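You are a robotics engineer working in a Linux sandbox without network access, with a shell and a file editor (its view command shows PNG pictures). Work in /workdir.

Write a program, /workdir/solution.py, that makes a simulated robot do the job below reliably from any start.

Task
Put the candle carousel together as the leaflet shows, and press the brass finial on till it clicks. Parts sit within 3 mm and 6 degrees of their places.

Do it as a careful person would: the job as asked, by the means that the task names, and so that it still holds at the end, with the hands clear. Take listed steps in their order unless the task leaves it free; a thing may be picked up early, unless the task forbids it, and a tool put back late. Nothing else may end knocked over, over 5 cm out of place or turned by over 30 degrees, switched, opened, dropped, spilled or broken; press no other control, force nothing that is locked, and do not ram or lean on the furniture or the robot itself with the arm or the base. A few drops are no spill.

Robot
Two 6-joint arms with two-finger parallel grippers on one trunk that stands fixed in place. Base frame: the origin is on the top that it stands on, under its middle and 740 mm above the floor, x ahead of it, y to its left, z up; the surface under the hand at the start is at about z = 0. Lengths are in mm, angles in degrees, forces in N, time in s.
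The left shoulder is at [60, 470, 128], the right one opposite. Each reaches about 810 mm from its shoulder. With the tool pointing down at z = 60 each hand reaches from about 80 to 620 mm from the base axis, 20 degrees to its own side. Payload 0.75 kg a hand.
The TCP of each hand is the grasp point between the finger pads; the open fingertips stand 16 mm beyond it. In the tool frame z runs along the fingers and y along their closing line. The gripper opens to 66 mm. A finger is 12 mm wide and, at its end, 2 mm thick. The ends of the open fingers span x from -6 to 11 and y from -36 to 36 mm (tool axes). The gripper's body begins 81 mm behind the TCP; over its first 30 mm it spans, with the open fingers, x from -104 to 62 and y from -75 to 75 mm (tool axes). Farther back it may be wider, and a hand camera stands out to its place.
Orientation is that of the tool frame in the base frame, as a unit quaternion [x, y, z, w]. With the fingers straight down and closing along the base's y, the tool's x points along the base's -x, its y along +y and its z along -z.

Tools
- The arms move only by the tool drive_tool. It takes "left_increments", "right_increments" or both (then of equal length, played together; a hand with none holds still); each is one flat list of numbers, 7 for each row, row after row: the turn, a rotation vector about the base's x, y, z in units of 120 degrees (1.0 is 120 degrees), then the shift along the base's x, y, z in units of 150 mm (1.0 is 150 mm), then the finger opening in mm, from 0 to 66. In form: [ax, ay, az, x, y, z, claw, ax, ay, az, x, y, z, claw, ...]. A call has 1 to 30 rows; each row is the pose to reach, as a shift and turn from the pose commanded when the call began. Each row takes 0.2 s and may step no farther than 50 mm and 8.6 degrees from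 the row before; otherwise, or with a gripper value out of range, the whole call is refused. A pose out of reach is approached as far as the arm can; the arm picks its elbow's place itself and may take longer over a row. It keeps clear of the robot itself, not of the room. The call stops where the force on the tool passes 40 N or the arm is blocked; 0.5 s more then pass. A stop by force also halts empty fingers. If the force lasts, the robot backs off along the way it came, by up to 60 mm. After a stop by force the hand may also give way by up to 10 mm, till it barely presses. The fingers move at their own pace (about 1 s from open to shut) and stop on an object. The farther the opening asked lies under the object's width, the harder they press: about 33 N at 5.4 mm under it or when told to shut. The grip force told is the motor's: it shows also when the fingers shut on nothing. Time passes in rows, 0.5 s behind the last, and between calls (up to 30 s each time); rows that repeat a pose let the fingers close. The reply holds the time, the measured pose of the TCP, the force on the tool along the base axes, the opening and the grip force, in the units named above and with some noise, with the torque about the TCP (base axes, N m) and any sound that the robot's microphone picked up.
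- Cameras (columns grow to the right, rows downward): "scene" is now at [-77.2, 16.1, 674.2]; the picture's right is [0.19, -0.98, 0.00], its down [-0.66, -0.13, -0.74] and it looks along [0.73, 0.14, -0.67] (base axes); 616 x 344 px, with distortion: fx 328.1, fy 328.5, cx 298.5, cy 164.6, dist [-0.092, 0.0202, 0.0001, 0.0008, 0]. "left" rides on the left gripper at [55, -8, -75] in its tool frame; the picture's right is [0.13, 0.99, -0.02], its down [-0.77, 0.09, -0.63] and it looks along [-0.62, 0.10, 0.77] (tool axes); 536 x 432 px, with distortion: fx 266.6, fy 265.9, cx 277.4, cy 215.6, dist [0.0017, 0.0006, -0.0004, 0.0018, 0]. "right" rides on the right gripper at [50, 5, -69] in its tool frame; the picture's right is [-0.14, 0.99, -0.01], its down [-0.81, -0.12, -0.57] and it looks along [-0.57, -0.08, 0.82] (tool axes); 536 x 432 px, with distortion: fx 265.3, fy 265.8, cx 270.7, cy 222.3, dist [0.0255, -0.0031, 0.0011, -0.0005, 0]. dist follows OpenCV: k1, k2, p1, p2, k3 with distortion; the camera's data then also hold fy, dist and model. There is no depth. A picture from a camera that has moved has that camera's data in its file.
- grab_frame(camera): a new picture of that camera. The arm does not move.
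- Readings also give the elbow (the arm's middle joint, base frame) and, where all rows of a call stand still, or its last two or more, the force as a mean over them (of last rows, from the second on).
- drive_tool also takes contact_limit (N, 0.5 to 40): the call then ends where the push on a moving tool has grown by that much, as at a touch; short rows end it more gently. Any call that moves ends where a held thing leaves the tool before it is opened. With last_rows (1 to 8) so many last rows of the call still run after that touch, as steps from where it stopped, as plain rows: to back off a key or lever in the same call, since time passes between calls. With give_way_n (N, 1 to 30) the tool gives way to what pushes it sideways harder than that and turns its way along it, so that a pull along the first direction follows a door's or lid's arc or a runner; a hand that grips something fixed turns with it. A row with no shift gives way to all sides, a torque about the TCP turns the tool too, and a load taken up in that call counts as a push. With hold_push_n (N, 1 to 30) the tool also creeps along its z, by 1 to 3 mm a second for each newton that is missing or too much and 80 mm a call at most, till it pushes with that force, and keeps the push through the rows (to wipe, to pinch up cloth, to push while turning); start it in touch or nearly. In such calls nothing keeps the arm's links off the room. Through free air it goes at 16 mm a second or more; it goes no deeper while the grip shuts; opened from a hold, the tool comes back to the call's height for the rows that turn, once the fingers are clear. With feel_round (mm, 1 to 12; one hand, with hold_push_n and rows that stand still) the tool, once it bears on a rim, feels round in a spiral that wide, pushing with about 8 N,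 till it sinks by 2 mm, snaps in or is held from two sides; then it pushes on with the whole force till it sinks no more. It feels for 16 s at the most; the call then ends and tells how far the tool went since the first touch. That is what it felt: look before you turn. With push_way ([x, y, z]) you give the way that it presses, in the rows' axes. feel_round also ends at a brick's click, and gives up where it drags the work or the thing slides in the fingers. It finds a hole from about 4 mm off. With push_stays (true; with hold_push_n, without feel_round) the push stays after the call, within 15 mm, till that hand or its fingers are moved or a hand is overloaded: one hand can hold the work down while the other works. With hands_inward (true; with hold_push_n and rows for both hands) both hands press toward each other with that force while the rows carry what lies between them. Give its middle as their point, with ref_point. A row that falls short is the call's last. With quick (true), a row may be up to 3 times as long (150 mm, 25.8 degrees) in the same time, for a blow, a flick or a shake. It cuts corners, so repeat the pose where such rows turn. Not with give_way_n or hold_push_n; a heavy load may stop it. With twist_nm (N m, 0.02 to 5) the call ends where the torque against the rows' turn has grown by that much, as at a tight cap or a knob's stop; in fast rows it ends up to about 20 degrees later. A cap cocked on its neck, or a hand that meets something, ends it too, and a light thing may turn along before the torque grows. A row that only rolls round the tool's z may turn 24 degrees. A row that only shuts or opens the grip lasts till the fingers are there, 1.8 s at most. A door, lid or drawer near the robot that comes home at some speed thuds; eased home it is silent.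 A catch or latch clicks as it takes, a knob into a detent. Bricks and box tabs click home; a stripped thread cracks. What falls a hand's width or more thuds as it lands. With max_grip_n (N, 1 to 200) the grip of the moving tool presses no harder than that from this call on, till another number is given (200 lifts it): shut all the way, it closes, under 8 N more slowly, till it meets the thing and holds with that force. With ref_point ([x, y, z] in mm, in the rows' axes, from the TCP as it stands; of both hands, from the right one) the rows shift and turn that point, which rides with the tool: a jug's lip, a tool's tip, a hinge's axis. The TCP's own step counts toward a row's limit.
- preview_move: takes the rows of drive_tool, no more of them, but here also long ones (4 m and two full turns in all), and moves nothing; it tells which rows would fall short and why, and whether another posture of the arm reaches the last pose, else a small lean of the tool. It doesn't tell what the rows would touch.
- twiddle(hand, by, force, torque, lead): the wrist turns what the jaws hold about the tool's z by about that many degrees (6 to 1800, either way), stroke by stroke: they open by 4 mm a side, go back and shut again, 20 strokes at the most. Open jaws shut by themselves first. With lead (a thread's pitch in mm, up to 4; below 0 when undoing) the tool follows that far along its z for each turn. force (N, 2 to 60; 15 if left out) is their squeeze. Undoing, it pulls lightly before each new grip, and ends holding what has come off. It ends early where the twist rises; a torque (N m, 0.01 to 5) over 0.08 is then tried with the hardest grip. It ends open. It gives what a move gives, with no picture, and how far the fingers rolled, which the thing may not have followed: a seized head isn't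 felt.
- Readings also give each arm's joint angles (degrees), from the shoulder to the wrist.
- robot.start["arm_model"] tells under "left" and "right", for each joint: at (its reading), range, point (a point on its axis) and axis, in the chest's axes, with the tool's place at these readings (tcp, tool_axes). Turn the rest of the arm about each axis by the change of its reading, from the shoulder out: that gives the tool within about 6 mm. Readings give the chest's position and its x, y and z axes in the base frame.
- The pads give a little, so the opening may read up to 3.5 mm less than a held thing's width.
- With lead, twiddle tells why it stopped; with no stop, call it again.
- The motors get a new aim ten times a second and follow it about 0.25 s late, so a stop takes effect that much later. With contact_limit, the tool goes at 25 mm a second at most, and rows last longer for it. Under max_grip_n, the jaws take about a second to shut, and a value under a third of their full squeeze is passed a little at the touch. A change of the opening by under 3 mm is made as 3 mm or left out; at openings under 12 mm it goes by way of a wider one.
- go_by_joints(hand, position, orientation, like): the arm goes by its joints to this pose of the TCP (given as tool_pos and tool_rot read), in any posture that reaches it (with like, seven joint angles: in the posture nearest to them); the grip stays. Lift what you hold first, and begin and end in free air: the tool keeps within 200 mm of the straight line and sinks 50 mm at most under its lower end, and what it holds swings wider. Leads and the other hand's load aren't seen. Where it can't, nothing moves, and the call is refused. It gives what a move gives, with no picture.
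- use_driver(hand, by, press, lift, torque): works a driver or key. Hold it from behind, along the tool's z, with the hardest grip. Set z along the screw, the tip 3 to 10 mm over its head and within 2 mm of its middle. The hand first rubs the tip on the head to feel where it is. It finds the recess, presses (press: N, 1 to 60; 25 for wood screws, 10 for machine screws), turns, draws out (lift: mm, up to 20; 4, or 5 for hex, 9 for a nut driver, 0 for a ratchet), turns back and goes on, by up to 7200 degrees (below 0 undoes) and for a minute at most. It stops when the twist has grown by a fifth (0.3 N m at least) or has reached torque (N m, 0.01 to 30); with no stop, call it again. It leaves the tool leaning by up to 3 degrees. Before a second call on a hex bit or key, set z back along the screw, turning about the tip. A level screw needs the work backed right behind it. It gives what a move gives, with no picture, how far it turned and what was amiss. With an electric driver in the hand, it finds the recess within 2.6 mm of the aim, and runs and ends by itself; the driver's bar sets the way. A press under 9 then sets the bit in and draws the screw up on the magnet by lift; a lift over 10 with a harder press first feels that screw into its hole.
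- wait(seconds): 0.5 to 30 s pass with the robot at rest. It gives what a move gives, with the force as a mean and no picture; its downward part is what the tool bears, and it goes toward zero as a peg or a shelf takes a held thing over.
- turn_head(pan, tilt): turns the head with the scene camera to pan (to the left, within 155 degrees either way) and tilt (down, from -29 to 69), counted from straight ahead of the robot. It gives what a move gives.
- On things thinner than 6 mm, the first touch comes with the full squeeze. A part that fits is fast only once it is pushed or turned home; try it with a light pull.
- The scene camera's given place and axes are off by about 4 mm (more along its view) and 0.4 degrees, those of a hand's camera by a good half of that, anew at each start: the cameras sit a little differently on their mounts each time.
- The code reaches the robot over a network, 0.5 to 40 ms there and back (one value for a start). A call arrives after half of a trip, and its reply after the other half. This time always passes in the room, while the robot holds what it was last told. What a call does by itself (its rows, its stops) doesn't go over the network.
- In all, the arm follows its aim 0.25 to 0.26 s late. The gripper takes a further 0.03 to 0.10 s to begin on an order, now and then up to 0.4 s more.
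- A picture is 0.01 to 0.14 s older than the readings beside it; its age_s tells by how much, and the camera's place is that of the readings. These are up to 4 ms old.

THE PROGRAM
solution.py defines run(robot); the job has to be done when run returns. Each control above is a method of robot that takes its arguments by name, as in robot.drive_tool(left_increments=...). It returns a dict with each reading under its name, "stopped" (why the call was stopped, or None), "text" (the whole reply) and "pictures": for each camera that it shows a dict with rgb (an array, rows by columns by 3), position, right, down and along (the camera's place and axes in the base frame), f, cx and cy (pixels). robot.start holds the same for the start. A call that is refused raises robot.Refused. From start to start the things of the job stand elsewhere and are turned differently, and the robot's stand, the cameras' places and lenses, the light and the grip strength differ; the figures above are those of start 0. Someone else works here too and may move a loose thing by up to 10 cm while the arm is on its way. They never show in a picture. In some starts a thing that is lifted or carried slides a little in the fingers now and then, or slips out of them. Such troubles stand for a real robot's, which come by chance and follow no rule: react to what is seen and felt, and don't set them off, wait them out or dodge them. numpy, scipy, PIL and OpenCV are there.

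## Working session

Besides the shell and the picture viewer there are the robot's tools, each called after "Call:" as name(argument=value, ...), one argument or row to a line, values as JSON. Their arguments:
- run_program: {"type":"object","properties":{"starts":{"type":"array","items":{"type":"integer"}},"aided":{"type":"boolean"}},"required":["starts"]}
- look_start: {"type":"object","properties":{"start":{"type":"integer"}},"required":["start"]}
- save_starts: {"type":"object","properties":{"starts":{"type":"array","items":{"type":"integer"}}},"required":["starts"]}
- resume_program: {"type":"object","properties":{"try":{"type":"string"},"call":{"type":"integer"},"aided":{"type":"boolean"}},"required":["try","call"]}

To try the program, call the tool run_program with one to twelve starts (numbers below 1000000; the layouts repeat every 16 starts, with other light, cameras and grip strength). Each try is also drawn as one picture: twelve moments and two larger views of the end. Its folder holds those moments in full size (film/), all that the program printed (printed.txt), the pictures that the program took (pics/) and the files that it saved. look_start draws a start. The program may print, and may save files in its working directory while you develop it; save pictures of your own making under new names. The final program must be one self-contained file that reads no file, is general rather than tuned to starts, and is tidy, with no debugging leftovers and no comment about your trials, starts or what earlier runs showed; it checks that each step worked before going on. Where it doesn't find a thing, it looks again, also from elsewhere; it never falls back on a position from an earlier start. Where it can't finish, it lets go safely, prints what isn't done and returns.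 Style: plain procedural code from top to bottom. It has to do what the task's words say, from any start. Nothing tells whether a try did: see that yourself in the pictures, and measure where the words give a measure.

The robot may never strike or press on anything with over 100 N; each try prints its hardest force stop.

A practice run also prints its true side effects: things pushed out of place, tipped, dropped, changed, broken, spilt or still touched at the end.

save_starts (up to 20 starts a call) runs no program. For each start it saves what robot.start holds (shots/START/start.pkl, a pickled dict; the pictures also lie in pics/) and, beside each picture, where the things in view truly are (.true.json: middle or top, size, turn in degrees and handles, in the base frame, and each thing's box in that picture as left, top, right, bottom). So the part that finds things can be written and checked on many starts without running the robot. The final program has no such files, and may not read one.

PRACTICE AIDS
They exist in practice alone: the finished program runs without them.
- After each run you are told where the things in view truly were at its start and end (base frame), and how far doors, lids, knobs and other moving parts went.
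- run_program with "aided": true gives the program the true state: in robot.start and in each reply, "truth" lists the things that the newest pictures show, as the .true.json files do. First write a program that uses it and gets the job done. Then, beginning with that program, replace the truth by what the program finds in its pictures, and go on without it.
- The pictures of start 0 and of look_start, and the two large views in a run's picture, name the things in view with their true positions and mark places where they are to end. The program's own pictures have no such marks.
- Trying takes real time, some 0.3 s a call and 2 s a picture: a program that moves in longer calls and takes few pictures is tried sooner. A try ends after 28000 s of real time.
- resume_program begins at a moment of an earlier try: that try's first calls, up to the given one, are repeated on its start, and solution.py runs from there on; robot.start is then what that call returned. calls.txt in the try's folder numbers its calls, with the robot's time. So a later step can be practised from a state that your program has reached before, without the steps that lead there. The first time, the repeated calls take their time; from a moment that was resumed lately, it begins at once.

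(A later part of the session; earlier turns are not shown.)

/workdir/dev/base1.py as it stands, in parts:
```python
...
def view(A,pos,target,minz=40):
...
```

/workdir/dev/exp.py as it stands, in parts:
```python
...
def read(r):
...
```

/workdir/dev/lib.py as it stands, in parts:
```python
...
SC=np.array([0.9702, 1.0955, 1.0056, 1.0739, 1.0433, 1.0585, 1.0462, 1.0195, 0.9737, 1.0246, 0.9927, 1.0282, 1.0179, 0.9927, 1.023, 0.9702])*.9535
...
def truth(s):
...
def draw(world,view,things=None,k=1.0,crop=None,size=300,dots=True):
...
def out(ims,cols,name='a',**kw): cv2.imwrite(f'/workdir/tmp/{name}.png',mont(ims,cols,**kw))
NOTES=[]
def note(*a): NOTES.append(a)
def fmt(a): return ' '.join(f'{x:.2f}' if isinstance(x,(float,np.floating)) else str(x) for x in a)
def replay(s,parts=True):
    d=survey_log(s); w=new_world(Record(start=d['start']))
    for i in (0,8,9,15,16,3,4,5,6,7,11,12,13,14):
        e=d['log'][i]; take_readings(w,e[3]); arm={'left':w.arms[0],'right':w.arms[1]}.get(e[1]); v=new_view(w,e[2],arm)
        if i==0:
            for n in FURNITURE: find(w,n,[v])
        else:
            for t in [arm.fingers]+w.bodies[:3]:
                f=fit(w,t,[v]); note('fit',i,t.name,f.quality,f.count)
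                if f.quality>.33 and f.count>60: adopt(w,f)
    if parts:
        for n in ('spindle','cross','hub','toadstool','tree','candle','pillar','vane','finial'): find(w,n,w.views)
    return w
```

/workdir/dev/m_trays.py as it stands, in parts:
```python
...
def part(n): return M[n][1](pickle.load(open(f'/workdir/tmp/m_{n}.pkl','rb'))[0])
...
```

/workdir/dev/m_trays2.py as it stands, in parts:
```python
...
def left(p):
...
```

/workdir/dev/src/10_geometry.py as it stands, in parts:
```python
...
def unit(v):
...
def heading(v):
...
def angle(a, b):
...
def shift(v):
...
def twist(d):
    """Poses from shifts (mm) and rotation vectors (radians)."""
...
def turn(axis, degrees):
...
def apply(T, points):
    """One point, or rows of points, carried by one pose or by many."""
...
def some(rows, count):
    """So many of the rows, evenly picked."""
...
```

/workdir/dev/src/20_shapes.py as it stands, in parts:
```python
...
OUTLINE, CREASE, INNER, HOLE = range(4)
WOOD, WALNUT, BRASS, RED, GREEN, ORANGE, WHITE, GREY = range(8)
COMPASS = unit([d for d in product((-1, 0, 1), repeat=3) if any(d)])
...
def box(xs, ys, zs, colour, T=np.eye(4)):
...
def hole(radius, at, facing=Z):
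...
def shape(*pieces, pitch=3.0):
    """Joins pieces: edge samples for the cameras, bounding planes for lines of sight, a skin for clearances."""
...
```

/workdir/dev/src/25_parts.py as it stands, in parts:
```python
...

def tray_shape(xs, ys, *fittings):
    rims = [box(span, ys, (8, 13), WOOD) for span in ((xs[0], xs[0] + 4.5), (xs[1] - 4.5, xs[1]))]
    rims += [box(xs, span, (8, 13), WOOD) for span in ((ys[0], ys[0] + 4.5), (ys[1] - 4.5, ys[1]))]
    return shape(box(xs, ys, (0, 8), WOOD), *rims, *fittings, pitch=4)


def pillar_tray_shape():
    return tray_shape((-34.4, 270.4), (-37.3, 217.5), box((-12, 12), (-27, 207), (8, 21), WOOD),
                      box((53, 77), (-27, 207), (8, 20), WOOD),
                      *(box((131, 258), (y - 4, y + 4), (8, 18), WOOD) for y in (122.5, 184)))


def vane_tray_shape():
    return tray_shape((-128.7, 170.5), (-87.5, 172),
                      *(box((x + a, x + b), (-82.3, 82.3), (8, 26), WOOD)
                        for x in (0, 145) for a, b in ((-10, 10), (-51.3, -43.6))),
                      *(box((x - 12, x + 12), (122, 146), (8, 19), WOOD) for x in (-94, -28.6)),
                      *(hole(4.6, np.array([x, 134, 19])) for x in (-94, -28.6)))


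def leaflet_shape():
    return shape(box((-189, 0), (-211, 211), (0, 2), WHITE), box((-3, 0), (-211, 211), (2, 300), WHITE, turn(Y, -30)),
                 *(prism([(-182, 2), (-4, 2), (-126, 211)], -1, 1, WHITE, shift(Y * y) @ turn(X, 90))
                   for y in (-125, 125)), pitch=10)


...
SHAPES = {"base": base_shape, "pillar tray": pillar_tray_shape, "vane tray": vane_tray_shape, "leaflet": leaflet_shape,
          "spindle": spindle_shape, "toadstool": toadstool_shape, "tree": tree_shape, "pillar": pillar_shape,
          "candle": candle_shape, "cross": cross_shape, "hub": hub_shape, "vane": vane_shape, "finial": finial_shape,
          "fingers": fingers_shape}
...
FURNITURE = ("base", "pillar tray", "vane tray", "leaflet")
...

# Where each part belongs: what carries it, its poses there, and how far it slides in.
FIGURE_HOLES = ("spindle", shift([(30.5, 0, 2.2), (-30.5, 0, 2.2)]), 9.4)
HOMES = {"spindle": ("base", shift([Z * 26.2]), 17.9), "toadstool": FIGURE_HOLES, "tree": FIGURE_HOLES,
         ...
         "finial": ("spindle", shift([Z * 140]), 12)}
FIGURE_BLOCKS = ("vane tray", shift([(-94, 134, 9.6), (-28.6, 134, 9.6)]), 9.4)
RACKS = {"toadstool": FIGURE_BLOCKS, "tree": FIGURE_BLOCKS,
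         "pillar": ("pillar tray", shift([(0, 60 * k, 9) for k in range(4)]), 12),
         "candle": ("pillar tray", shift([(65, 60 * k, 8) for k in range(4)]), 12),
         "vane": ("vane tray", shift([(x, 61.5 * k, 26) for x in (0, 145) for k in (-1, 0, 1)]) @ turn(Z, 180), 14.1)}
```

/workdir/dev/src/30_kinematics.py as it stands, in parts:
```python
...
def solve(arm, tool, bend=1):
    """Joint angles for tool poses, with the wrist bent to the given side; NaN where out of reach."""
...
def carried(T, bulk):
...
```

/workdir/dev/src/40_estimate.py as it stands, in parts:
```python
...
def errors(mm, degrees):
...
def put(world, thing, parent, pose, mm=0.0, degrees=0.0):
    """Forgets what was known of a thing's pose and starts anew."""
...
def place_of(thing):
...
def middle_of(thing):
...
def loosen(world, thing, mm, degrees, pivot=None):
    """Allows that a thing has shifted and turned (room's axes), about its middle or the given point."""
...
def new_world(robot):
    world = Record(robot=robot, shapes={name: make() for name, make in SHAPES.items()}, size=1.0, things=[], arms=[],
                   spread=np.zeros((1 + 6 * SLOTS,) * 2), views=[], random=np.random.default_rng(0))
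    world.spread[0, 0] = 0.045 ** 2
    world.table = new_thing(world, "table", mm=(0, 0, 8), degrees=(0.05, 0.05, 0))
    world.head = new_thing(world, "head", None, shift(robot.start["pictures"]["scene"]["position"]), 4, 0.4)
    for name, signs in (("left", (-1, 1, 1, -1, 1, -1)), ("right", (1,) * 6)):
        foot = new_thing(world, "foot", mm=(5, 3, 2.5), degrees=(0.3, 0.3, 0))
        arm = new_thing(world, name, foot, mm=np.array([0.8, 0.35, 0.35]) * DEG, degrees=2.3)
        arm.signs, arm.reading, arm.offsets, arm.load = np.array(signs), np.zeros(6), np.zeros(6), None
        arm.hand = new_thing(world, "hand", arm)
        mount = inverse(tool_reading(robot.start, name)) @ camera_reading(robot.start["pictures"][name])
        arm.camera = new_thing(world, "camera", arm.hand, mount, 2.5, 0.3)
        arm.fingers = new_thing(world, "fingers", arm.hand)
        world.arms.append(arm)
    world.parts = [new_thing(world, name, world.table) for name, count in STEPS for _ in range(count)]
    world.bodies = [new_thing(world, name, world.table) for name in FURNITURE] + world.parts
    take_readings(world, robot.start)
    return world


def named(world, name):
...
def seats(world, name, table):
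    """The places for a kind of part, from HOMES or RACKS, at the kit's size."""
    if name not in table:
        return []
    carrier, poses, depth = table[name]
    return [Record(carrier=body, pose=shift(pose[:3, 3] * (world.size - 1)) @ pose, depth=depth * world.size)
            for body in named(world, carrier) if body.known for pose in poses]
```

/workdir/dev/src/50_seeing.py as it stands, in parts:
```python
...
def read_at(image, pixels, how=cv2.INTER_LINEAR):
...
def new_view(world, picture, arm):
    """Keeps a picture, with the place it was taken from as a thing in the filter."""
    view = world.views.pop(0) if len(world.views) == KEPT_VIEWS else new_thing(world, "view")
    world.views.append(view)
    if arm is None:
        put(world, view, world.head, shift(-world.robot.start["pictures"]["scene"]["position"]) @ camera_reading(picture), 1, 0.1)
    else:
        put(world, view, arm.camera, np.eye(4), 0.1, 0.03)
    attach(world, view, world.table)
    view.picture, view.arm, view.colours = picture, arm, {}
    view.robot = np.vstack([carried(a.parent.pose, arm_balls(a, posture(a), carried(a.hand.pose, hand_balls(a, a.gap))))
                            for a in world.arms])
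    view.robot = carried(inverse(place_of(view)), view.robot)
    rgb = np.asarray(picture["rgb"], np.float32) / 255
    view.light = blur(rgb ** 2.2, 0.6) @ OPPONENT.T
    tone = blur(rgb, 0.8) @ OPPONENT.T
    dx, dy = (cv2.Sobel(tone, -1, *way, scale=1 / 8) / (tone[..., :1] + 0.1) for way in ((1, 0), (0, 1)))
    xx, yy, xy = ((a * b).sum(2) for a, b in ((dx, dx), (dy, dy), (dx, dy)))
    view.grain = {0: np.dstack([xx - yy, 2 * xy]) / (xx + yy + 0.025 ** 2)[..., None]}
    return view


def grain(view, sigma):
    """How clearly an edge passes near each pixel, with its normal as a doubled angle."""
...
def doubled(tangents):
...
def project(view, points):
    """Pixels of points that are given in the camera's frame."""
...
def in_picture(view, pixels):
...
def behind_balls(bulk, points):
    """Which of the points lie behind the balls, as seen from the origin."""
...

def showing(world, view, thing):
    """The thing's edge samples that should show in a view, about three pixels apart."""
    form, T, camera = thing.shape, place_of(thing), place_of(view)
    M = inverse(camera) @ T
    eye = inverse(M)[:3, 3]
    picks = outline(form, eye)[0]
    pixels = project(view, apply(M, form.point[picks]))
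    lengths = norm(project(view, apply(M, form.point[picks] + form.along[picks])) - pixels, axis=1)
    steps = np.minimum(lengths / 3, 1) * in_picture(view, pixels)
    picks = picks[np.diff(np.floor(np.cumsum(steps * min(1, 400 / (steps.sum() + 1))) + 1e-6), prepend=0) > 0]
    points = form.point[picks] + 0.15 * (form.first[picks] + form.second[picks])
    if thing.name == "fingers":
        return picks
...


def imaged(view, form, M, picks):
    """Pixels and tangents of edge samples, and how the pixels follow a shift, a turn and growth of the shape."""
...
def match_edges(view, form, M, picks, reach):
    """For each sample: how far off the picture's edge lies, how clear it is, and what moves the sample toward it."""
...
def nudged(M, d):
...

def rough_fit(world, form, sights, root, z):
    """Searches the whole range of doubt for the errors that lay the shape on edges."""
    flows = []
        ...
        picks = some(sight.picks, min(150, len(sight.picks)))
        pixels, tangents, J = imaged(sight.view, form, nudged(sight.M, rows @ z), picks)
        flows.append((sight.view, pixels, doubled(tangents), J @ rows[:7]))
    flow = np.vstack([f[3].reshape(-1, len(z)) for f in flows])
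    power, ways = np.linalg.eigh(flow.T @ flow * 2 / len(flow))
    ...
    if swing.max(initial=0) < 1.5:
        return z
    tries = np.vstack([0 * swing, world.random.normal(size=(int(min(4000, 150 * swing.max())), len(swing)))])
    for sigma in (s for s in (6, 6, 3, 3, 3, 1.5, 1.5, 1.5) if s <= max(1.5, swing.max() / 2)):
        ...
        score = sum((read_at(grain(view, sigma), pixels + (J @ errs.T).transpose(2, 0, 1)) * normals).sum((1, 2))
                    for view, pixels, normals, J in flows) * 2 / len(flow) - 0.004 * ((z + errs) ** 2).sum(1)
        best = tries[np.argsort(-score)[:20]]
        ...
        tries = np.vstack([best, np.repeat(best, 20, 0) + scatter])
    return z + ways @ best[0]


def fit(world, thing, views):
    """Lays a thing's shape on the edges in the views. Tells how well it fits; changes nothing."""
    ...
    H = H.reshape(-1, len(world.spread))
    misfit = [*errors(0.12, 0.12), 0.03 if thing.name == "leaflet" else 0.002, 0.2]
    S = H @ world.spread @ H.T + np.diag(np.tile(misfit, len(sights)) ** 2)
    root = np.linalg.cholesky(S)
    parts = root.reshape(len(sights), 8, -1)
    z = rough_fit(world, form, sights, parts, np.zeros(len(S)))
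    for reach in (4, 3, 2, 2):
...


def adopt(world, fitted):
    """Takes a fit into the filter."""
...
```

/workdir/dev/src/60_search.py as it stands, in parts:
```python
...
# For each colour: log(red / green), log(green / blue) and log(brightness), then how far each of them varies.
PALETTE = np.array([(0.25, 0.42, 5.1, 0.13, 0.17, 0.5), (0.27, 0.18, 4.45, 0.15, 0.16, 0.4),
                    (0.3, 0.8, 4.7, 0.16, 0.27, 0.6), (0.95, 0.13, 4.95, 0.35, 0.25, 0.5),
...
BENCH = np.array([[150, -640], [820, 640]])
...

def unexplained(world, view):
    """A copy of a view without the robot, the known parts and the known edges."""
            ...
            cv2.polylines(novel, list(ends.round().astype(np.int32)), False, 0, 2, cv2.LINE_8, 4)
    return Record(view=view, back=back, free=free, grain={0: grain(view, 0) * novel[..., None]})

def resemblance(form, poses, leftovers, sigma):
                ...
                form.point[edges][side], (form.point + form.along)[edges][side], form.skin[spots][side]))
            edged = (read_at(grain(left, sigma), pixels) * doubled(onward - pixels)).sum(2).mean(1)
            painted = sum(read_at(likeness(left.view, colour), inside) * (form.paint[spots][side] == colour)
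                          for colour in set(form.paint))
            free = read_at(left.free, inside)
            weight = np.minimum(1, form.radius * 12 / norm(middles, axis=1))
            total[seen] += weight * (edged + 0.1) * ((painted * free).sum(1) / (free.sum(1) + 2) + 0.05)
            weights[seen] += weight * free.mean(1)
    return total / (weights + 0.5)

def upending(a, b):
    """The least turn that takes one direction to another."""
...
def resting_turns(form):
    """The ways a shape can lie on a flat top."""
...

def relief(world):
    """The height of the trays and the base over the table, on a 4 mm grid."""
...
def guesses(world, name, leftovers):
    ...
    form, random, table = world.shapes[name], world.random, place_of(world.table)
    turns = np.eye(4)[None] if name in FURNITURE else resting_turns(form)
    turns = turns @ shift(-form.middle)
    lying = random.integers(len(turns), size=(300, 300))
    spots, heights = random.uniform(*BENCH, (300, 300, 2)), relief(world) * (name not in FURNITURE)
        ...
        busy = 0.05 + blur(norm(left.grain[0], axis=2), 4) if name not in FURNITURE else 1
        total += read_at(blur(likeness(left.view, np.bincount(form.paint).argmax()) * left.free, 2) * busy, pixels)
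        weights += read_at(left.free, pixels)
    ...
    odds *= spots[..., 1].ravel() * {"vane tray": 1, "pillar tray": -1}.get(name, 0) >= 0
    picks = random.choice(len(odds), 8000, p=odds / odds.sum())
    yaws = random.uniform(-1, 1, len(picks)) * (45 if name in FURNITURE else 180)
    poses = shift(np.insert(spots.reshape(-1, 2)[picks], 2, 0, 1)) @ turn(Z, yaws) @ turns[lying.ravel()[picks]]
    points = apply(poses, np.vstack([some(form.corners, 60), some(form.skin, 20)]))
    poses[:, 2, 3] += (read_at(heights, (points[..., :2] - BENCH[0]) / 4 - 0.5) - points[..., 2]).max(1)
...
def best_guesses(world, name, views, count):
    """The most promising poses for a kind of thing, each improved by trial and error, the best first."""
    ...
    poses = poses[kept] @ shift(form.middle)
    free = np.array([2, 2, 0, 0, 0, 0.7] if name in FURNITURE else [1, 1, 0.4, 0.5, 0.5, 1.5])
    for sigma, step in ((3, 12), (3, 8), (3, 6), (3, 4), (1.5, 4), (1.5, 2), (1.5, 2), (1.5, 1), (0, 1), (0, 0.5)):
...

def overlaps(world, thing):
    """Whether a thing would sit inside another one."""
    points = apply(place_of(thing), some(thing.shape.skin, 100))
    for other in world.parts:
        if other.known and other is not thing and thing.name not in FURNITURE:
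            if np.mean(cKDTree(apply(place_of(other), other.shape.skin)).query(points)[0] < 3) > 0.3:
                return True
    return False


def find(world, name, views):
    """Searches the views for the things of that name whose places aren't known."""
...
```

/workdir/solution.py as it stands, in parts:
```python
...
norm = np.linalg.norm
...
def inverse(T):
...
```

```bash
cd /workdir && python - <<'E'
p='/workdir/dev/src/25_parts.py'; s=open(p).read()
a=s.index('def tray_shape'); b=s.index('def leaflet_shape')
s=s[:a]+'''def tray_shape(xs, ys, *fittings):
    rims = [box(span, ys, (8.3, 12), WOOD) for span in ((xs[0], xs[0] + 4), (xs[1] - 4, xs[1]))]
    rims += [box(xs, span, (8.3, 12), WOOD) for span in ((ys[0], ys[0] + 4), (ys[1] - 4, ys[1]))]
    return shape(box(xs, ys, (0, 8), WOOD), *rims, *fittings, pitch=4)


def pillar_tray_shape():
    return tray_shape((-34, 269), (-39.3, 219.5), *(box((x - 12, x + 12), (-26, 206), (8.3, 21), WOOD) for x in (0, 65)),
                      *(box((130, 250), (y - 3.8, y + 3.8), (8.3, 18), WOOD) for y in (122, 182)))


def vane_tray_shape():
    return tray_shape((-129.5, 171.5), (-91.7, 165),
                      *(box((x + a, x + b), (-83.5, 83.5), (8.3, 25.8), WOOD)
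                        for x in (0, 145) for a, b in ((-10, 10), (-51.7, -44.2))),
                      *(box((x - 12, x + 12), (123, 147), (8.3, 18), WOOD) for x in (-95, -30)),
                      *(hole(4.3, np.array([x, 135, 18])) for x in (-95, -30)))


'''+s[b:]
s=s.replace("[(-94, 134, 9.6), (-28.6, 134, 9.6)]","[(-95, 135, 8.6), (-30, 135, 8.6)]").replace("61.5 * k","62 * k").replace("for k in range(4)]), 12),\n         \"vane\"","for k in range(4)]), 13),\n         \"vane\"")
open(p,'w').write(s)
p='/workdir/dev/src/50_seeing.py'; s=open(p).read()
s=s.replace('''    misfit = [*errors(0.12, 0.12), 0.03 if thing.name == "leaflet" else 0.002, 0.2]
''','''    misfit = [*errors(0.8, 0.3), 0.02, 0.3] if thing.name in FURNITURE[1:] else [*errors(0.12, 0.1), 0.003, 0.2]
''').replace("0.025 ** 2","0.02 ** 2")
open(p,'w').write(s)
p='/workdir/dev/src/40_estimate.py'; s=open(p).read()
s=s.replace("views=[], random","views=[], table_edges=[], random")
open(p,'w').write(s)
p='/workdir/dev/src/60_search.py'; s=open(p).read()
s=s.replace('''def unexplained(''','''def find_table_edges(world, view):
    """The table's far edge and its two ends, as frames whose x axis points off the table."""
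    M, middle = inverse(place_of(view)) @ place_of(world.table), middle_of(named(world, "base")[0]) * [1, 1, 0]
    for side, span in ((0, (-520, 520)), (90, (-150, 300)), (-90, (-300, 150))):
        lines = (shift(middle) @ turn(Z, side + np.arange(-8, 8, 0.4))[:, None]
                 @ shift(np.outer(np.arange(*((380, 800) if side else (150, 450)), 3), X))).reshape(-1, 4, 4)
        score = 0
        for x in (-8, 8):
            pixels = project(view, apply(M @ lines, X * x + np.outer(np.linspace(*span, 50), Y)))
            score += (read_at(grain(view, 1.5), pixels) * doubled(np.gradient(pixels, axis=1))).sum((1, 2))
        world.table_edges.append(lines[score.argmax()])


def room_on_table(world, points):
    """How far points are from the table's edges."""
    return np.min([points[..., 0] - BENCH[0, 0]] + [-apply(inverse(edge), points)[..., 0] for edge in world.table_edges], 0)


def unexplained(''')
s=s.replace('''    return Record(view=view, back=back''','''    for edge in world.table_edges:
        band = apply(back @ place_of(world.table) @ edge @ shift(np.outer(range(-700, 700, 50), Y)),
                     np.array([(-14, 0, 0), (14, 0, 0), (14, 50, 0), (-14, 50, 0)]))
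        for piece in band[band[..., 2].min(1) > 40]:
            cv2.fillConvexPoly(novel, project(view, piece).round().astype(np.int32), 0)
    return Record(view=view, back=back''')
s=s.replace('''    picks = random.choice(len(odds), 8000''','''    odds *= room_on_table(world, np.dstack([spots, levels])).ravel() > 0
    picks = random.choice(len(odds), 8000''')
s=s.replace('''    poses = shift(np.insert(spots.reshape(-1, 2)[picks], 2, 0, 1)) @ turn(Z, yaws) @ turns[lying.ravel()[picks]]
''','''    leans = random.normal(size=(len(picks), 6)) * errors(0, 30) * random.random((len(picks), 1)) ** 2
    poses = (shift(np.insert(spots.reshape(-1, 2)[picks], 2, 0, 1)) @ turn(Z, yaws)
             @ twist(leans * (name not in FURNITURE)) @ turns[lying.ravel()[picks]])
''').replace("[1, 1, 0.4, 0.5, 0.5, 1.5]","[0.8, 0.8, 0.4, 1.2, 1.2, 1.5]")
a=s.index('def find(')
s=s[:a]+'''def try_at(world, thing, pose, views):
    """Fits a thing of unknown place near a pose, in the views that show most of it."""
    put(world, thing, world.table, inverse(place_of(world.table)) @ pose)
    loosen(world, thing, *(((12, 12, 0), (0, 0, 2)) if thing.name in FURNITURE else (3, 6)))
    if overlaps(world, thing):
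        return Record(quality=0.0, count=0)
    return fit(world, thing, sorted(views, key=lambda view: -len(showing(world, view, thing)))[:4])


def find(world, name, views, least):
    """Searches the views for the things of that name whose places aren't known; they must fit at least so well."""
    missing = [body for body in named(world, name) if not body.known]
    if missing:
        poses, scores = best_guesses(world, name, views, 16 + 3 * len(missing))
        poses = poses[scores > max(0.08, scores[0] / 2)]
        fits = [try_at(world, missing[0], pose, views) for pose in poses]
        merits = np.array([f.quality * f.count / (f.count + 10) + (min(score, 0.3) - 0.25) / 2 for f, score in zip(fits, scores)])
        for i in np.argsort(-merits):
            if missing and merits[i] > least:
                fitted = try_at(world, missing[0], poses[i], views)
                if fitted.quality > 0.9 * fits[i].quality:
                    note("find", name, middle_of(missing[0]).round(), scores[i], fitted.quality, fitted.count, merits[i])  # DEV
                    adopt(world, fitted)
                    missing.pop(0).known = True
    return not missing


def find_parts(world, views, demands):
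    """Searches for all missing parts, in rounds, so that the clearest ones are taken first."""
    for least in demands:
        for name in ("spindle", "cross", "hub", "toadstool", "tree", "candle", "pillar", "vane", "finial"):
            find(world, name, views, least + (0.1 if name == "vane" else 0))
    return all(part.known for part in world.parts)


'''
open(p,'w').write(s)
p='/workdir/dev/lib.py'; s=open(p).read()
s=s.replace("for n in FURNITURE: find(w,n,[v])","for n in FURNITURE: find(w,n,[v],.25)\n            find_table_edges(w,v)").replace("f.quality>.33 and","f.quality>.42 and").replace("for n in ('spindle','cross','hub','toadstool','tree','candle','pillar','vane','finial'): find(w,n,w.views)","find_parts(w,w.views,(.55,.5,.45,.42))")
open(p,'w').write(s)
E
cat > tmp/t_find.py <<'E'
import sys; sys.path.insert(0,'dev')
from lib import *
from multiprocessing import Pool
def job(s):
    NOTES.clear(); t1=time.time(); w=replay(s); tr=truth(s)
    err=[(t['name'][:3],round(min([norm(apply(place_of(b),(b.shape.corners.max(0)+b.shape.corners.min(0))/2)-t['centre']) for b in named(w,t['name']) if b.known]+[999]))) for t in tr if t['name'] in SHAPES]
    o=f'{s} {w.size/SC[s]:.3f} {time.time()-t1:.0f}s miss {[b.name for b in w.bodies if not b.known]} med {np.median([e[1] for e in err])} bad {[e for e in err if e[1]>9][:4]} '+' '.join(f'{n[1][:2]}{n[6]*100:.0f}' for n in NOTES if n[0]=='find' and n[6]<.6)
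    im=draw(w,w.views[0],[p for p in w.parts if p.known],2)[190:450,200:1000]
    for v in w.views: v.colours={}; v.grain={0:v.grain[0]}
    pickle.dump(w,open(f'tmp/world{s}.pkl','wb'))
    return o,im
R=Pool(2).map(job,range(16),1)
for r in R: print(r[0])
out([r[1] for r in R if 'miss []' not in r[0]],2,scale=.9)
E
python tmp/t_find.py
```

```text
0 1.004 27s miss [] med 6.0 bad [] ba59 pi50 va48 tr60 pi56 fi59 pi54 pi51 pi50
1 1.001 40s miss ['vane'] med 6.0 bad [('can', 54), ('van', 88)] pi53 va45 pi57 tr52 pi52 pi50 va55 pi42
2 1.003 34s miss ['vane'] med 4.0 bad [] ba56 pi48 va50 pi59 pi50 pi50
3 1.001 42s miss ['vane', 'vane', 'vane'] med 3.5 bad [('van', 62)] pi47 va43 pi58 tr54 pi54 pi50 pi47 fi42
4 1.001 30s miss ['vane', 'vane'] med 2.0 bad [('van', 93)] ba59 pi48 va49 ca59 pi58 pi57 fi56 pi57
5 1.001 38s miss ['pillar', 'pillar', 'pillar', 'pillar', 'candle', 'candle', 'candle'] med 37.5 bad [('bas', 11), ('pil', 999), ('can', 118), ('pil', 999)] ba60 pi49 va48 sp56 tr55 fi60 ca54
6 1.003 40s miss ['vane', 'finial'] med 6.0 bad [('can', 11), ('van', 86)] ba59 pi52 va48 pi56 pi56 pi55 tr50 ca57 ca48
7 1.003 45s miss ['tree', 'vane', 'finial'] med 8.5 bad [('can', 80), ('tre', 999), ('toa', 12), ('hub', 12)] ba56 pi48 va46 pi60 pi58 pi50 pi45
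8 1.004 36s miss ['vane', 'vane'] med 4.0 bad [] ba59 pi50 va52 tr58 pi58 fi59 pi51 ca45 pi50 pi43
9 1.002 29s miss [] med 10.5 bad [('bas', 11), ('can', 10), ('can', 10), ('pil', 10)] pi57 va52 pi60 pi52 pi51 pi48
10 1.003 26s miss [] med 2.0 bad [] ba54 pi50 va46 tr59 ca57 pi59 pi58 fi57 pi54
11 1.003 25s miss [] med 3.0 bad [] ba59 pi55 va47 pi60 pi59 pi56 pi56 fi58 tr53
12 1.002 34s miss ['vane'] med 5.0 bad [('van', 110)] ba58 pi50 va48 pi57 fi59 pi51 pi48
13 1.003 36s miss ['vane'] med 3.0 bad [('pil', 55), ('can', 55), ('van', 62)] ba57 pi53 va52 pi59 tr51 pi50
14 1.002 40s miss ['toadstool', 'tree'] med 5.0 bad [('can', 59), ('toa', 999), ('tre', 999)] pi44 va49 pi56 pi52 pi46
15 1.004 26s miss [] med 4.0 bad [('can', 53)] ba57 pi51 va45 tr59 pi59 pi56 pi53 pi51
```

```bash
cd /workdir && cat > tmp/v.py <<'E'
import sys; sys.path.insert(0,'dev')
from lib import *
ims=[];lab=[]
for s in (1,3,4,6,7,12,13,14,15):
    w=pickle.load(open(f'tmp/world{s}.pkl','rb'))
    for t in truth(s):
        if t['name'] in SHAPES and min([norm(apply(place_of(b),(b.shape.corners.max(0)+b.shape.corners.min(0))/2)-t['centre']) for b in named(w,t['name']) if b.known]+[999])>25:
            P=np.array(t['centre'])+COMPASS*25
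            def vis(v):
                Q=apply(inverse(place_of(v)),P); return (in_picture(v,project(v,Q))&~behind_balls(v.robot,Q)).sum()/norm(Q[0])
            for v in sorted(w.views,key=vis)[-2:]: ims.append(draw(w,v,crop=(t['centre'],70),size=210)); lab.append(f"{s} {t['name']}")
out(ims,8,labels=lab)
E
python tmp/v.py
```

```text
(no output)
```

View /workdir/tmp/a.png

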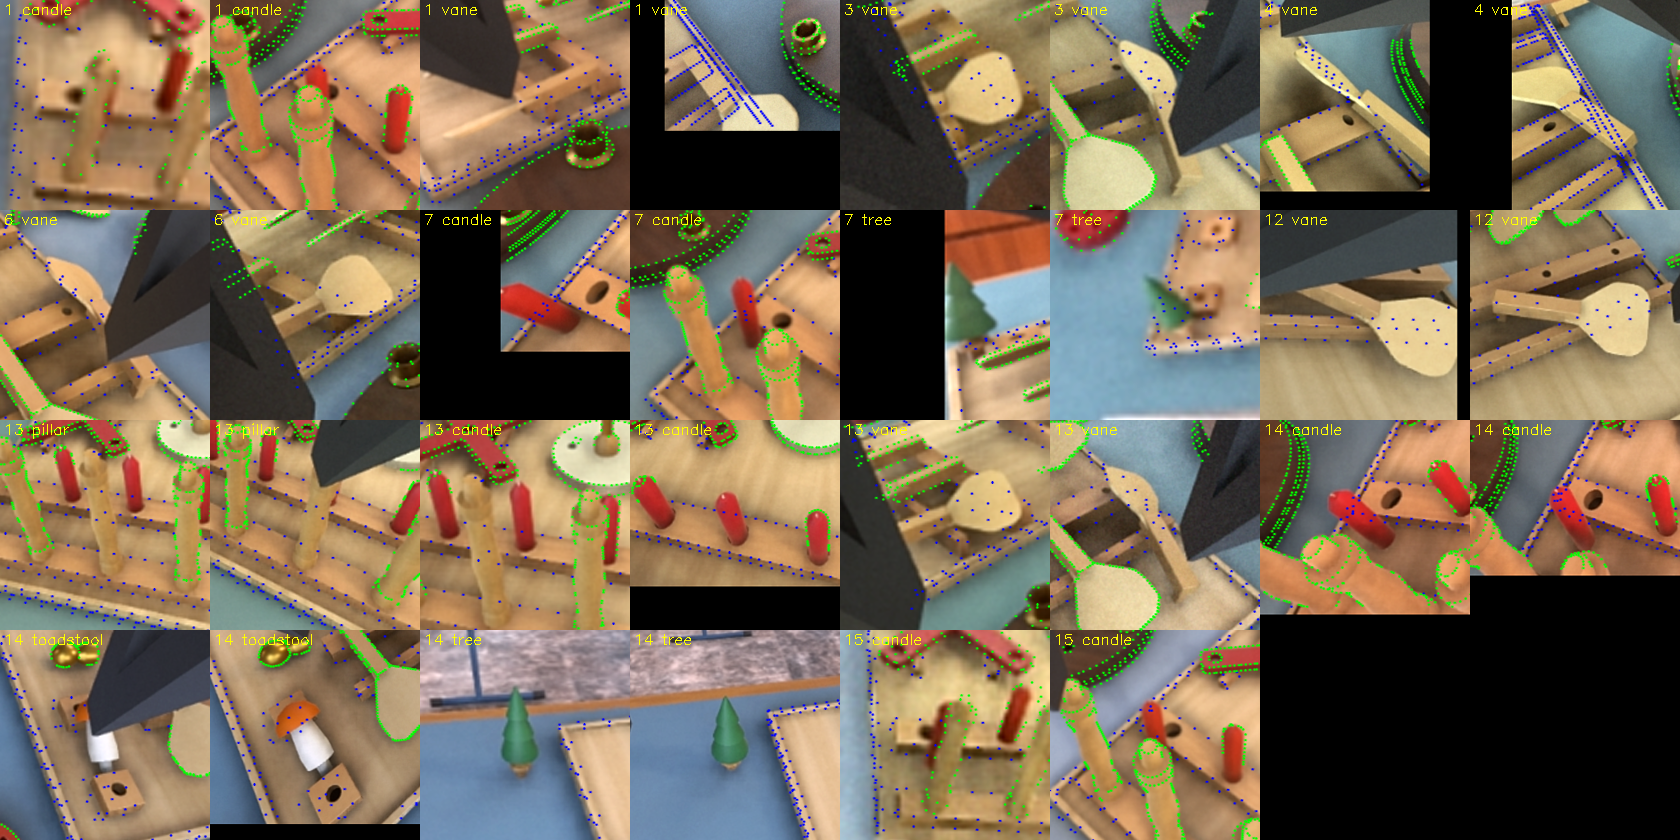

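```bash
cd /workdir && cat > tmp/v.py <<'E'
import sys; sys.path.insert(0,'dev')
from lib import *
for s in range(16):
    w=pickle.load(open(f'tmp/world{s}.pkl','rb')); print(s,[(int(apply(inverse(e),np.array([450,0,0.]))[0]),int(heading(e[:3,0]))) for e in w.table_edges],end=' ')
print()
for n in [n for n,_ in STEPS]: print(n,[(int(angle(T[:3,2],Z)),int(angle(T[:3,0],Z))) if n=='vane' else int(angle(T[:3,2],Z)) for T in resting_turns(w.shapes[n])])
for s,n in ((13,'candle'),(13,'pillar'),(14,'candle'),(7,'candle')):
    w=pickle.load(open(f'tmp/world{s}.pkl','rb')); print(s,n,[(middle_of(p).round().tolist(),int(angle(place_of(p)[:3,2],Z))) for p in named(w,n)])
for s,n in ((14,'tree'),(14,'toadstool'),(12,'vane'),(13,'vane')):
    w=pickle.load(open(f'tmp/world{s}.pkl','rb')); P,sc=best_guesses(w,n,w.views,19); b=[b for b in named(w,n) if not b.known][0]; print(s,n,[t['centre'] for t in truth(s) if t['name']==n])
    for p,c in list(zip(P,sc))[:4]: f=try_at(w,b,p,w.views); print('  ',apply(p,b.shape.middle).round(),int(angle(p[:3,2],Z)),fmt((c,f.quality,f.count)))
E
python tmp/v.py
```

```text
0 [(-247, -1), (-603, 88), (-567, -90)] 1 [(-239, -3), (-604, 86), (-551, -92)] 2 [(-283, 0), (-517, 90), (-653, -89)] 3 [(-225, -6), (-504, 83), (-648, -96)] 4 [(-245, -2), (-493, 87), (-680, -92)] 5 [(-238, -4), (-482, 84), (-690, -94)] 6 [(-241, 4), (-557, 94), (-604, -85)] 7 [(-245, 3), (-674, 94), (-505, -86)] 8 [(-222, -5), (-511, 83), (-650, -96)] 9 [(-201, 6), (-674, 96), (-490, -82)] 10 [(-301, 0), (-517, 89), (-670, -90)] 11 [(-250, -3), (-622, 87), (-548, -92)] 12 [(-265, 6), (-616, 95), (-554, -84)] 13 [(-273, 2), (-556, 92), (-614, -87)] 14 [(-254, 6), (-599, 94), (-574, -83)] 15 [(-220, -2), (-604, 87), (-569, -92)] 
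spindle [0, 107, 179]
toadstool [80, 152, 0]
tree [100, 0, 179]
pillar [89, 0, 179]
candle [90, 0, 179]
cross [0, 179, 90, 89]
hub [0, 179, 90]
vane [(30, 100), (133, 90), (165, 90), (89, 179), (84, 5)]
finial [86, 0, 179]
13 candle [([498.0, -280.0, 34.0], 0), ([499.0, -280.0, 24.0], 0), ([497.0, -394.0, 37.0], 177), ([499.0, -223.0, 33.0], 0)]
13 pillar [([437.0, -280.0, 65.0], 0), ([635.0, 238.0, 17.0], 91), ([457.0, -210.0, 64.0], 0), ([437.0, -393.0, 64.0], 0)]
14 candle [([488.0, -350.0, 36.0], 0), ([480.0, -234.0, 35.0], 0), ([484.0, -291.0, 36.0], 0), ([484.0, -292.0, 40.0], 175)]
7 candle [([460.0, -285.0, 34.0], 0), ([455.0, -168.0, 33.0], 0), ([459.0, -227.0, 34.0], 5), ([455.0, -228.0, 42.0], 174)]
14 tree [[562.0, 472.0, 28.0]]
   [560. 477.  17.] 18 0.21 0.27 179
   [562. 477.  23.] 3 0.20 0.21 207
   [562. 476.  23.] 2 0.20 0.51 211
   [562. 477.  22.] 5 0.20 0.29 201
14 toadstool [[392.0, 372.0, 18.0]]
   [ 479. -296.   40.] 15 0.12 0.00 0
   [ 555. -169.   21.] 70 0.11 0.18 137
   [ 478. -233.   29.] 175 0.11 0.00 0
   [ 482. -290.   36.] 9 0.10 0.00 0
12 vane [[643.0, 157.0, 0.0], [436.0, 277.0, 20.0], [429.0, 165.0, 3.0]]
   [ 622. -223.    8.] 145 0.41 0.28 153
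   [ 562. -197.   17.] 33 0.28 0.21 413
   [609. 294.  22.] 13 0.28 0.46 239
   [ 492. -322.   24.] 146 0.27 0.33 298
13 vane [[456.0, 159.0, 22.0], [453.0, 218.0, 22.0], [450.0, 277.0, 22.0]]
   [ 593. -235.   15.] 160 0.38 0.00 0
   [ 585. -271.   18.] 46 0.36 0.00 0
   [ 618. -282.   17.] 31 0.34 0.25 275
   [628. 213.  22.] 7 0.33 0.35 311
```

```bash
cd /workdir && python - <<'E'
p='/workdir/dev/src/20_shapes.py'; s=open(p).read()
s=s.replace("WOOD, WALNUT, BRASS, RED, GREEN, ORANGE, WHITE, GREY = range(8)","GREEN, ORANGE, RED, WALNUT, WHITE, BRASS, WOOD, GREY = range(8)  # the most telling colour first")
s+='''def outside(form, points):
    """How far points lie outside a shape; below zero they are inside."""
    return (np.einsum("kpc,nc->nkp", form.normals, points) - form.offsets).max(2).min(1)


'''
open(p,'w').write(s)
p='/workdir/dev/src/25_parts.py'; s=open(p).read()
s=s.replace('''
# Where each part belongs''','''
# The ways in which things can rest on a flat top.
RESTS = {name: turn(Y, tilts) for name, tilts in (
    ("spindle", (0, 107)), ("toadstool", (0, 80, 152)), ("tree", (0, 100)), ("pillar", (0, 90)), ("candle", (0, 90)),
    ("hub", (0, 90)), ("finial", (87, 0)), *((name, (0,)) for name in ("cross", *FURNITURE)))}
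RESTS["vane"] = turn(Y, (10, 0, -15, 0, 0, 0)) @ turn(X, (-29, 0, -20, 165, -133, 40))

# Where each part belongs''')
open(p,'w').write(s)
p='/workdir/dev/src/50_seeing.py'; s=open(p).read()
a=s.index('    z = rough_fit(world'); b=s.index('def adopt')
s=s[:a]+'''    starts = [np.zeros(len(S))] + rough_fit(world, form, sights, parts)
    best = max((fine_fit(form, sights, parts, z) for z in starts), key=lambda f: f.quality - 0.002 * f.errors @ f.errors)
    best.gain = np.linalg.solve(root, H @ world.spread).T
    return best


'''+s[b:]
s=s.replace('''def fit(world, thing, views):''','''def fine_fit(form, sights, root, z):
    """Draws the shape onto the nearest edges, from the given errors on."""
    for reach in (4, 3, 2, 2):
        found = [match_edges(s.view, form, nudged(s.M, rows @ z), s.picks, reach) for s, rows in zip(sights, root)]
        J = np.vstack([f[2] @ rows for f, rows in zip(found, root)])
        wanted, clarity = np.hstack([f[0] for f in found]) + J @ z, np.hstack([f[1] for f in found])
        for _ in range(4):
            weight = 2 * clarity / (1 + ((wanted - J @ z) * 4 / reach) ** 2)
            firmness = J.T @ (J * weight[:, None]) + np.eye(len(z))
            z = np.linalg.solve(firmness, J.T @ (weight * wanted))
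    hits = clarity * (abs(wanted - J @ z) < 0.9)
    return Record(quality=hits.mean(), count=len(hits), errors=z, firmness=firmness)


def fit(world, thing, views):''')
s=s.replace("def rough_fit(world, form, sights, root, z):","def rough_fit(world, form, sights, root):").replace("imaged(sight.view, form, nudged(sight.M, rows @ z), picks)","imaged(sight.view, form, sight.M, picks)").replace("f[3].reshape(-1, len(z))","f[3].reshape(-1, root.shape[2])").replace("        return z\n","        return []\n").replace("0.004 * ((z + errs) ** 2).sum(1)","0.004 * (errs ** 2).sum(1)").replace("    return z + ways @ best[0]","    return [ways @ best[0]]")
open(p,'w').write(s)
p='/workdir/dev/src/60_search.py'; s=open(p).read()
a=s.index('PALETTE ='); b=s.index('BENCH =')
s=s[:a]+'''PALETTE = np.array([(-0.5, 0.29, 4.7, 0.22, 0.2, 0.5), (0.65, 0.6, 5.3, 0.2, 0.28, 0.4), (0.95, 0.13, 4.95, 0.35, 0.25, 0.5),
                    (0.27, 0.18, 4.45, 0.15, 0.16, 0.4), (0.04, 0.1, 5.45, 0.1, 0.12, 0.45),
                    (0.3, 0.8, 4.7, 0.16, 0.27, 0.6), (0.24, 0.4, 5.15, 0.13, 0.17, 0.5), (0, 0, 5, 0.2, 0.2, 0.6)],
                   np.float32)
'''+s[b:]
a=s.index('def upending'); b=s.index('def relief')
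s=s[:a]+s[b:]
a=s.index('def unexplained'); b=s.index('    for edge in world.table_edges:\n        band')
s=s[:a]+'''def clear_of(view, bulk):
    """A mask of the pixels that the balls leave uncovered."""
    mask, bulk = np.ones(view.light.shape[:2], np.float32), bulk[bulk[:, 2] > bulk[:, 3] + 8]
    for pixel, radius in zip(project(view, bulk[:, :3]).round(), view.picture["f"] * bulk[:, 3] / bulk[:, 2]):
        cv2.circle(mask, (int(pixel[0]), int(pixel[1])), int(radius + 0.7), 0, -1)
    return mask


def unexplained(world, view):
    """What is left of a view without the robot, the known parts and the known edges."""
    back = inverse(place_of(view))
    free = clear_of(view, np.vstack([view.robot] + [carried(back @ place_of(part), np.insert(part.shape.skin, 3, 1.7, 1))
                                                    for part in world.parts if part.known]))
    novel = cv2.erode(free, np.ones((3, 3)))
    for body in world.bodies:
        if body.known and body.name in FURNITURE:
            pixels, tangents, _ = imaged(view, body.shape, back @ place_of(body), showing(world, view, body, 2000))
            ends = (pixels[:, None] + unit(tangents)[:, None] * [[-2], [2]]) * 16
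            cv2.polylines(novel, list(ends.round().astype(np.int32)), False, 0.2, 3, cv2.LINE_8, 4)
'''+s[b:]
s=s.replace("back=back, free=free,","back=back, open=clear_of(view, view.robot), free=free,")
s=s.replace('''            edged = (read_at(grain(left, sigma), pixels) * doubled(onward - pixels)).sum(2).mean(1)
''','''            edged = (read_at(grain(left, sigma), pixels) * doubled(onward - pixels)).sum(2)
            edged = np.tanh(2 * edged).reshape(len(seen), 8, -1).mean(2)
''').replace('''            free = read_at(left.free, inside)
''','''            painted = (painted * read_at(left.free, inside)).mean(1)
''').replace('''weight * (edged + 0.1) * ((painted * free).sum(1) / (free.sum(1) + 2) + 0.05)''','''weight * (edged.mean(1) - 0.3 * edged.std(1) + 0.1) * (painted + 0.05)''').replace("weight * free.mean(1)","weight * read_at(left.open, inside).mean(1) ** 2")
s=s.replace('''    turns = np.eye(4)[None] if name in FURNITURE else resting_turns(form)
    turns = turns @ shift(-form.middle)
''','''    turns = RESTS[name] @ shift(-form.skin[form.paint == form.paint.min()].mean(0))
''').replace("np.bincount(form.paint).argmax()","form.paint.min()")
a=s.index('def overlaps'); b=s.index('def try_at')
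s=s[:a]+'''def overlaps(world, thing):
    """Whether a part would sit inside something else."""
    points = apply(place_of(thing), some(thing.shape.skin, 60))
    depths = [outside(other.shape, apply(inverse(place_of(other)), points)) + (3 if other.name in FURNITURE else -1)
              for other in world.bodies if other.known and other is not thing
              and norm(middle_of(other) - middle_of(thing)) < other.shape.radius + thing.shape.radius]
    return thing.name not in FURNITURE and any(np.mean(depth < 0) > 0.25 for depth in depths)


'''+s[b:]
s=s.replace('''                    adopt(world, fitted)
                    missing.pop(0).known = True
''','''                    adopt(world, fitted)
                    if not overlaps(world, missing[0]):
                        missing.pop(0).known = True
''')
open(p,'w').write(s)
p='/workdir/dev/src/50_seeing.py'; s=open(p).read()
s=s.replace("def showing(world, view, thing):","def showing(world, view, thing, most=400):").replace("min(1, 400 / (steps","min(1, most / (steps")
open(p,'w').write(s)
E
sed -i 's/if e\[1\]>9\]\[:4\]/if e[1]>20][:4]/; s/n\[6\]<.6/n[6]<.5/; s/R=Pool(2).map(job,range(16),1)/R=Pool(2).map(job,[s for s in range(16) if s!=5],1)/' tmp/t_find.py; python tmp/t_find.py
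```

```text
0 1.003 37s miss [] med 7.0 bad [] va49
1 1.001 39s miss [] med 8.0 bad [('can', 55)] va47 pi45
2 1.004 36s miss [] med 5.0 bad [] pi32 pi46
3 1.001 51s miss ['vane', 'finial'] med 3.0 bad [] pi47 va44 ca46 pi49 pi48
4 1.001 28s miss [] med 2.0 bad [] pi49 va48
6 1.003 49s miss ['vane', 'finial'] med 3.0 bad [('van', 86)] va49 ca50 ca45
7 1.003 46s miss ['tree', 'finial'] med 8.5 bad [('tre', 999)] pi48 va48 pi45
8 1.004 35s miss [] med 6.0 bad [] ca46 pi48 pi45
9 1.002 34s miss [] med 11.5 bad [('tre', 21), ('toa', 21)] pi49 pi49
10 1.003 24s miss [] med 3.0 bad [] pi50 va48
11 1.003 27s miss [] med 5.0 bad [] va50
12 1.003 37s miss [] med 5.0 bad [('pil', 55)] pi33 va49 pi47 pi44
13 1.004 43s miss [] med 5.0 bad [] pi47
14 1.001 42s miss [] med 7.0 bad [] pi46 tr45 pi44
15 1.003 33s miss ['candle'] med 3.0 bad [('can', 54)] va46
```

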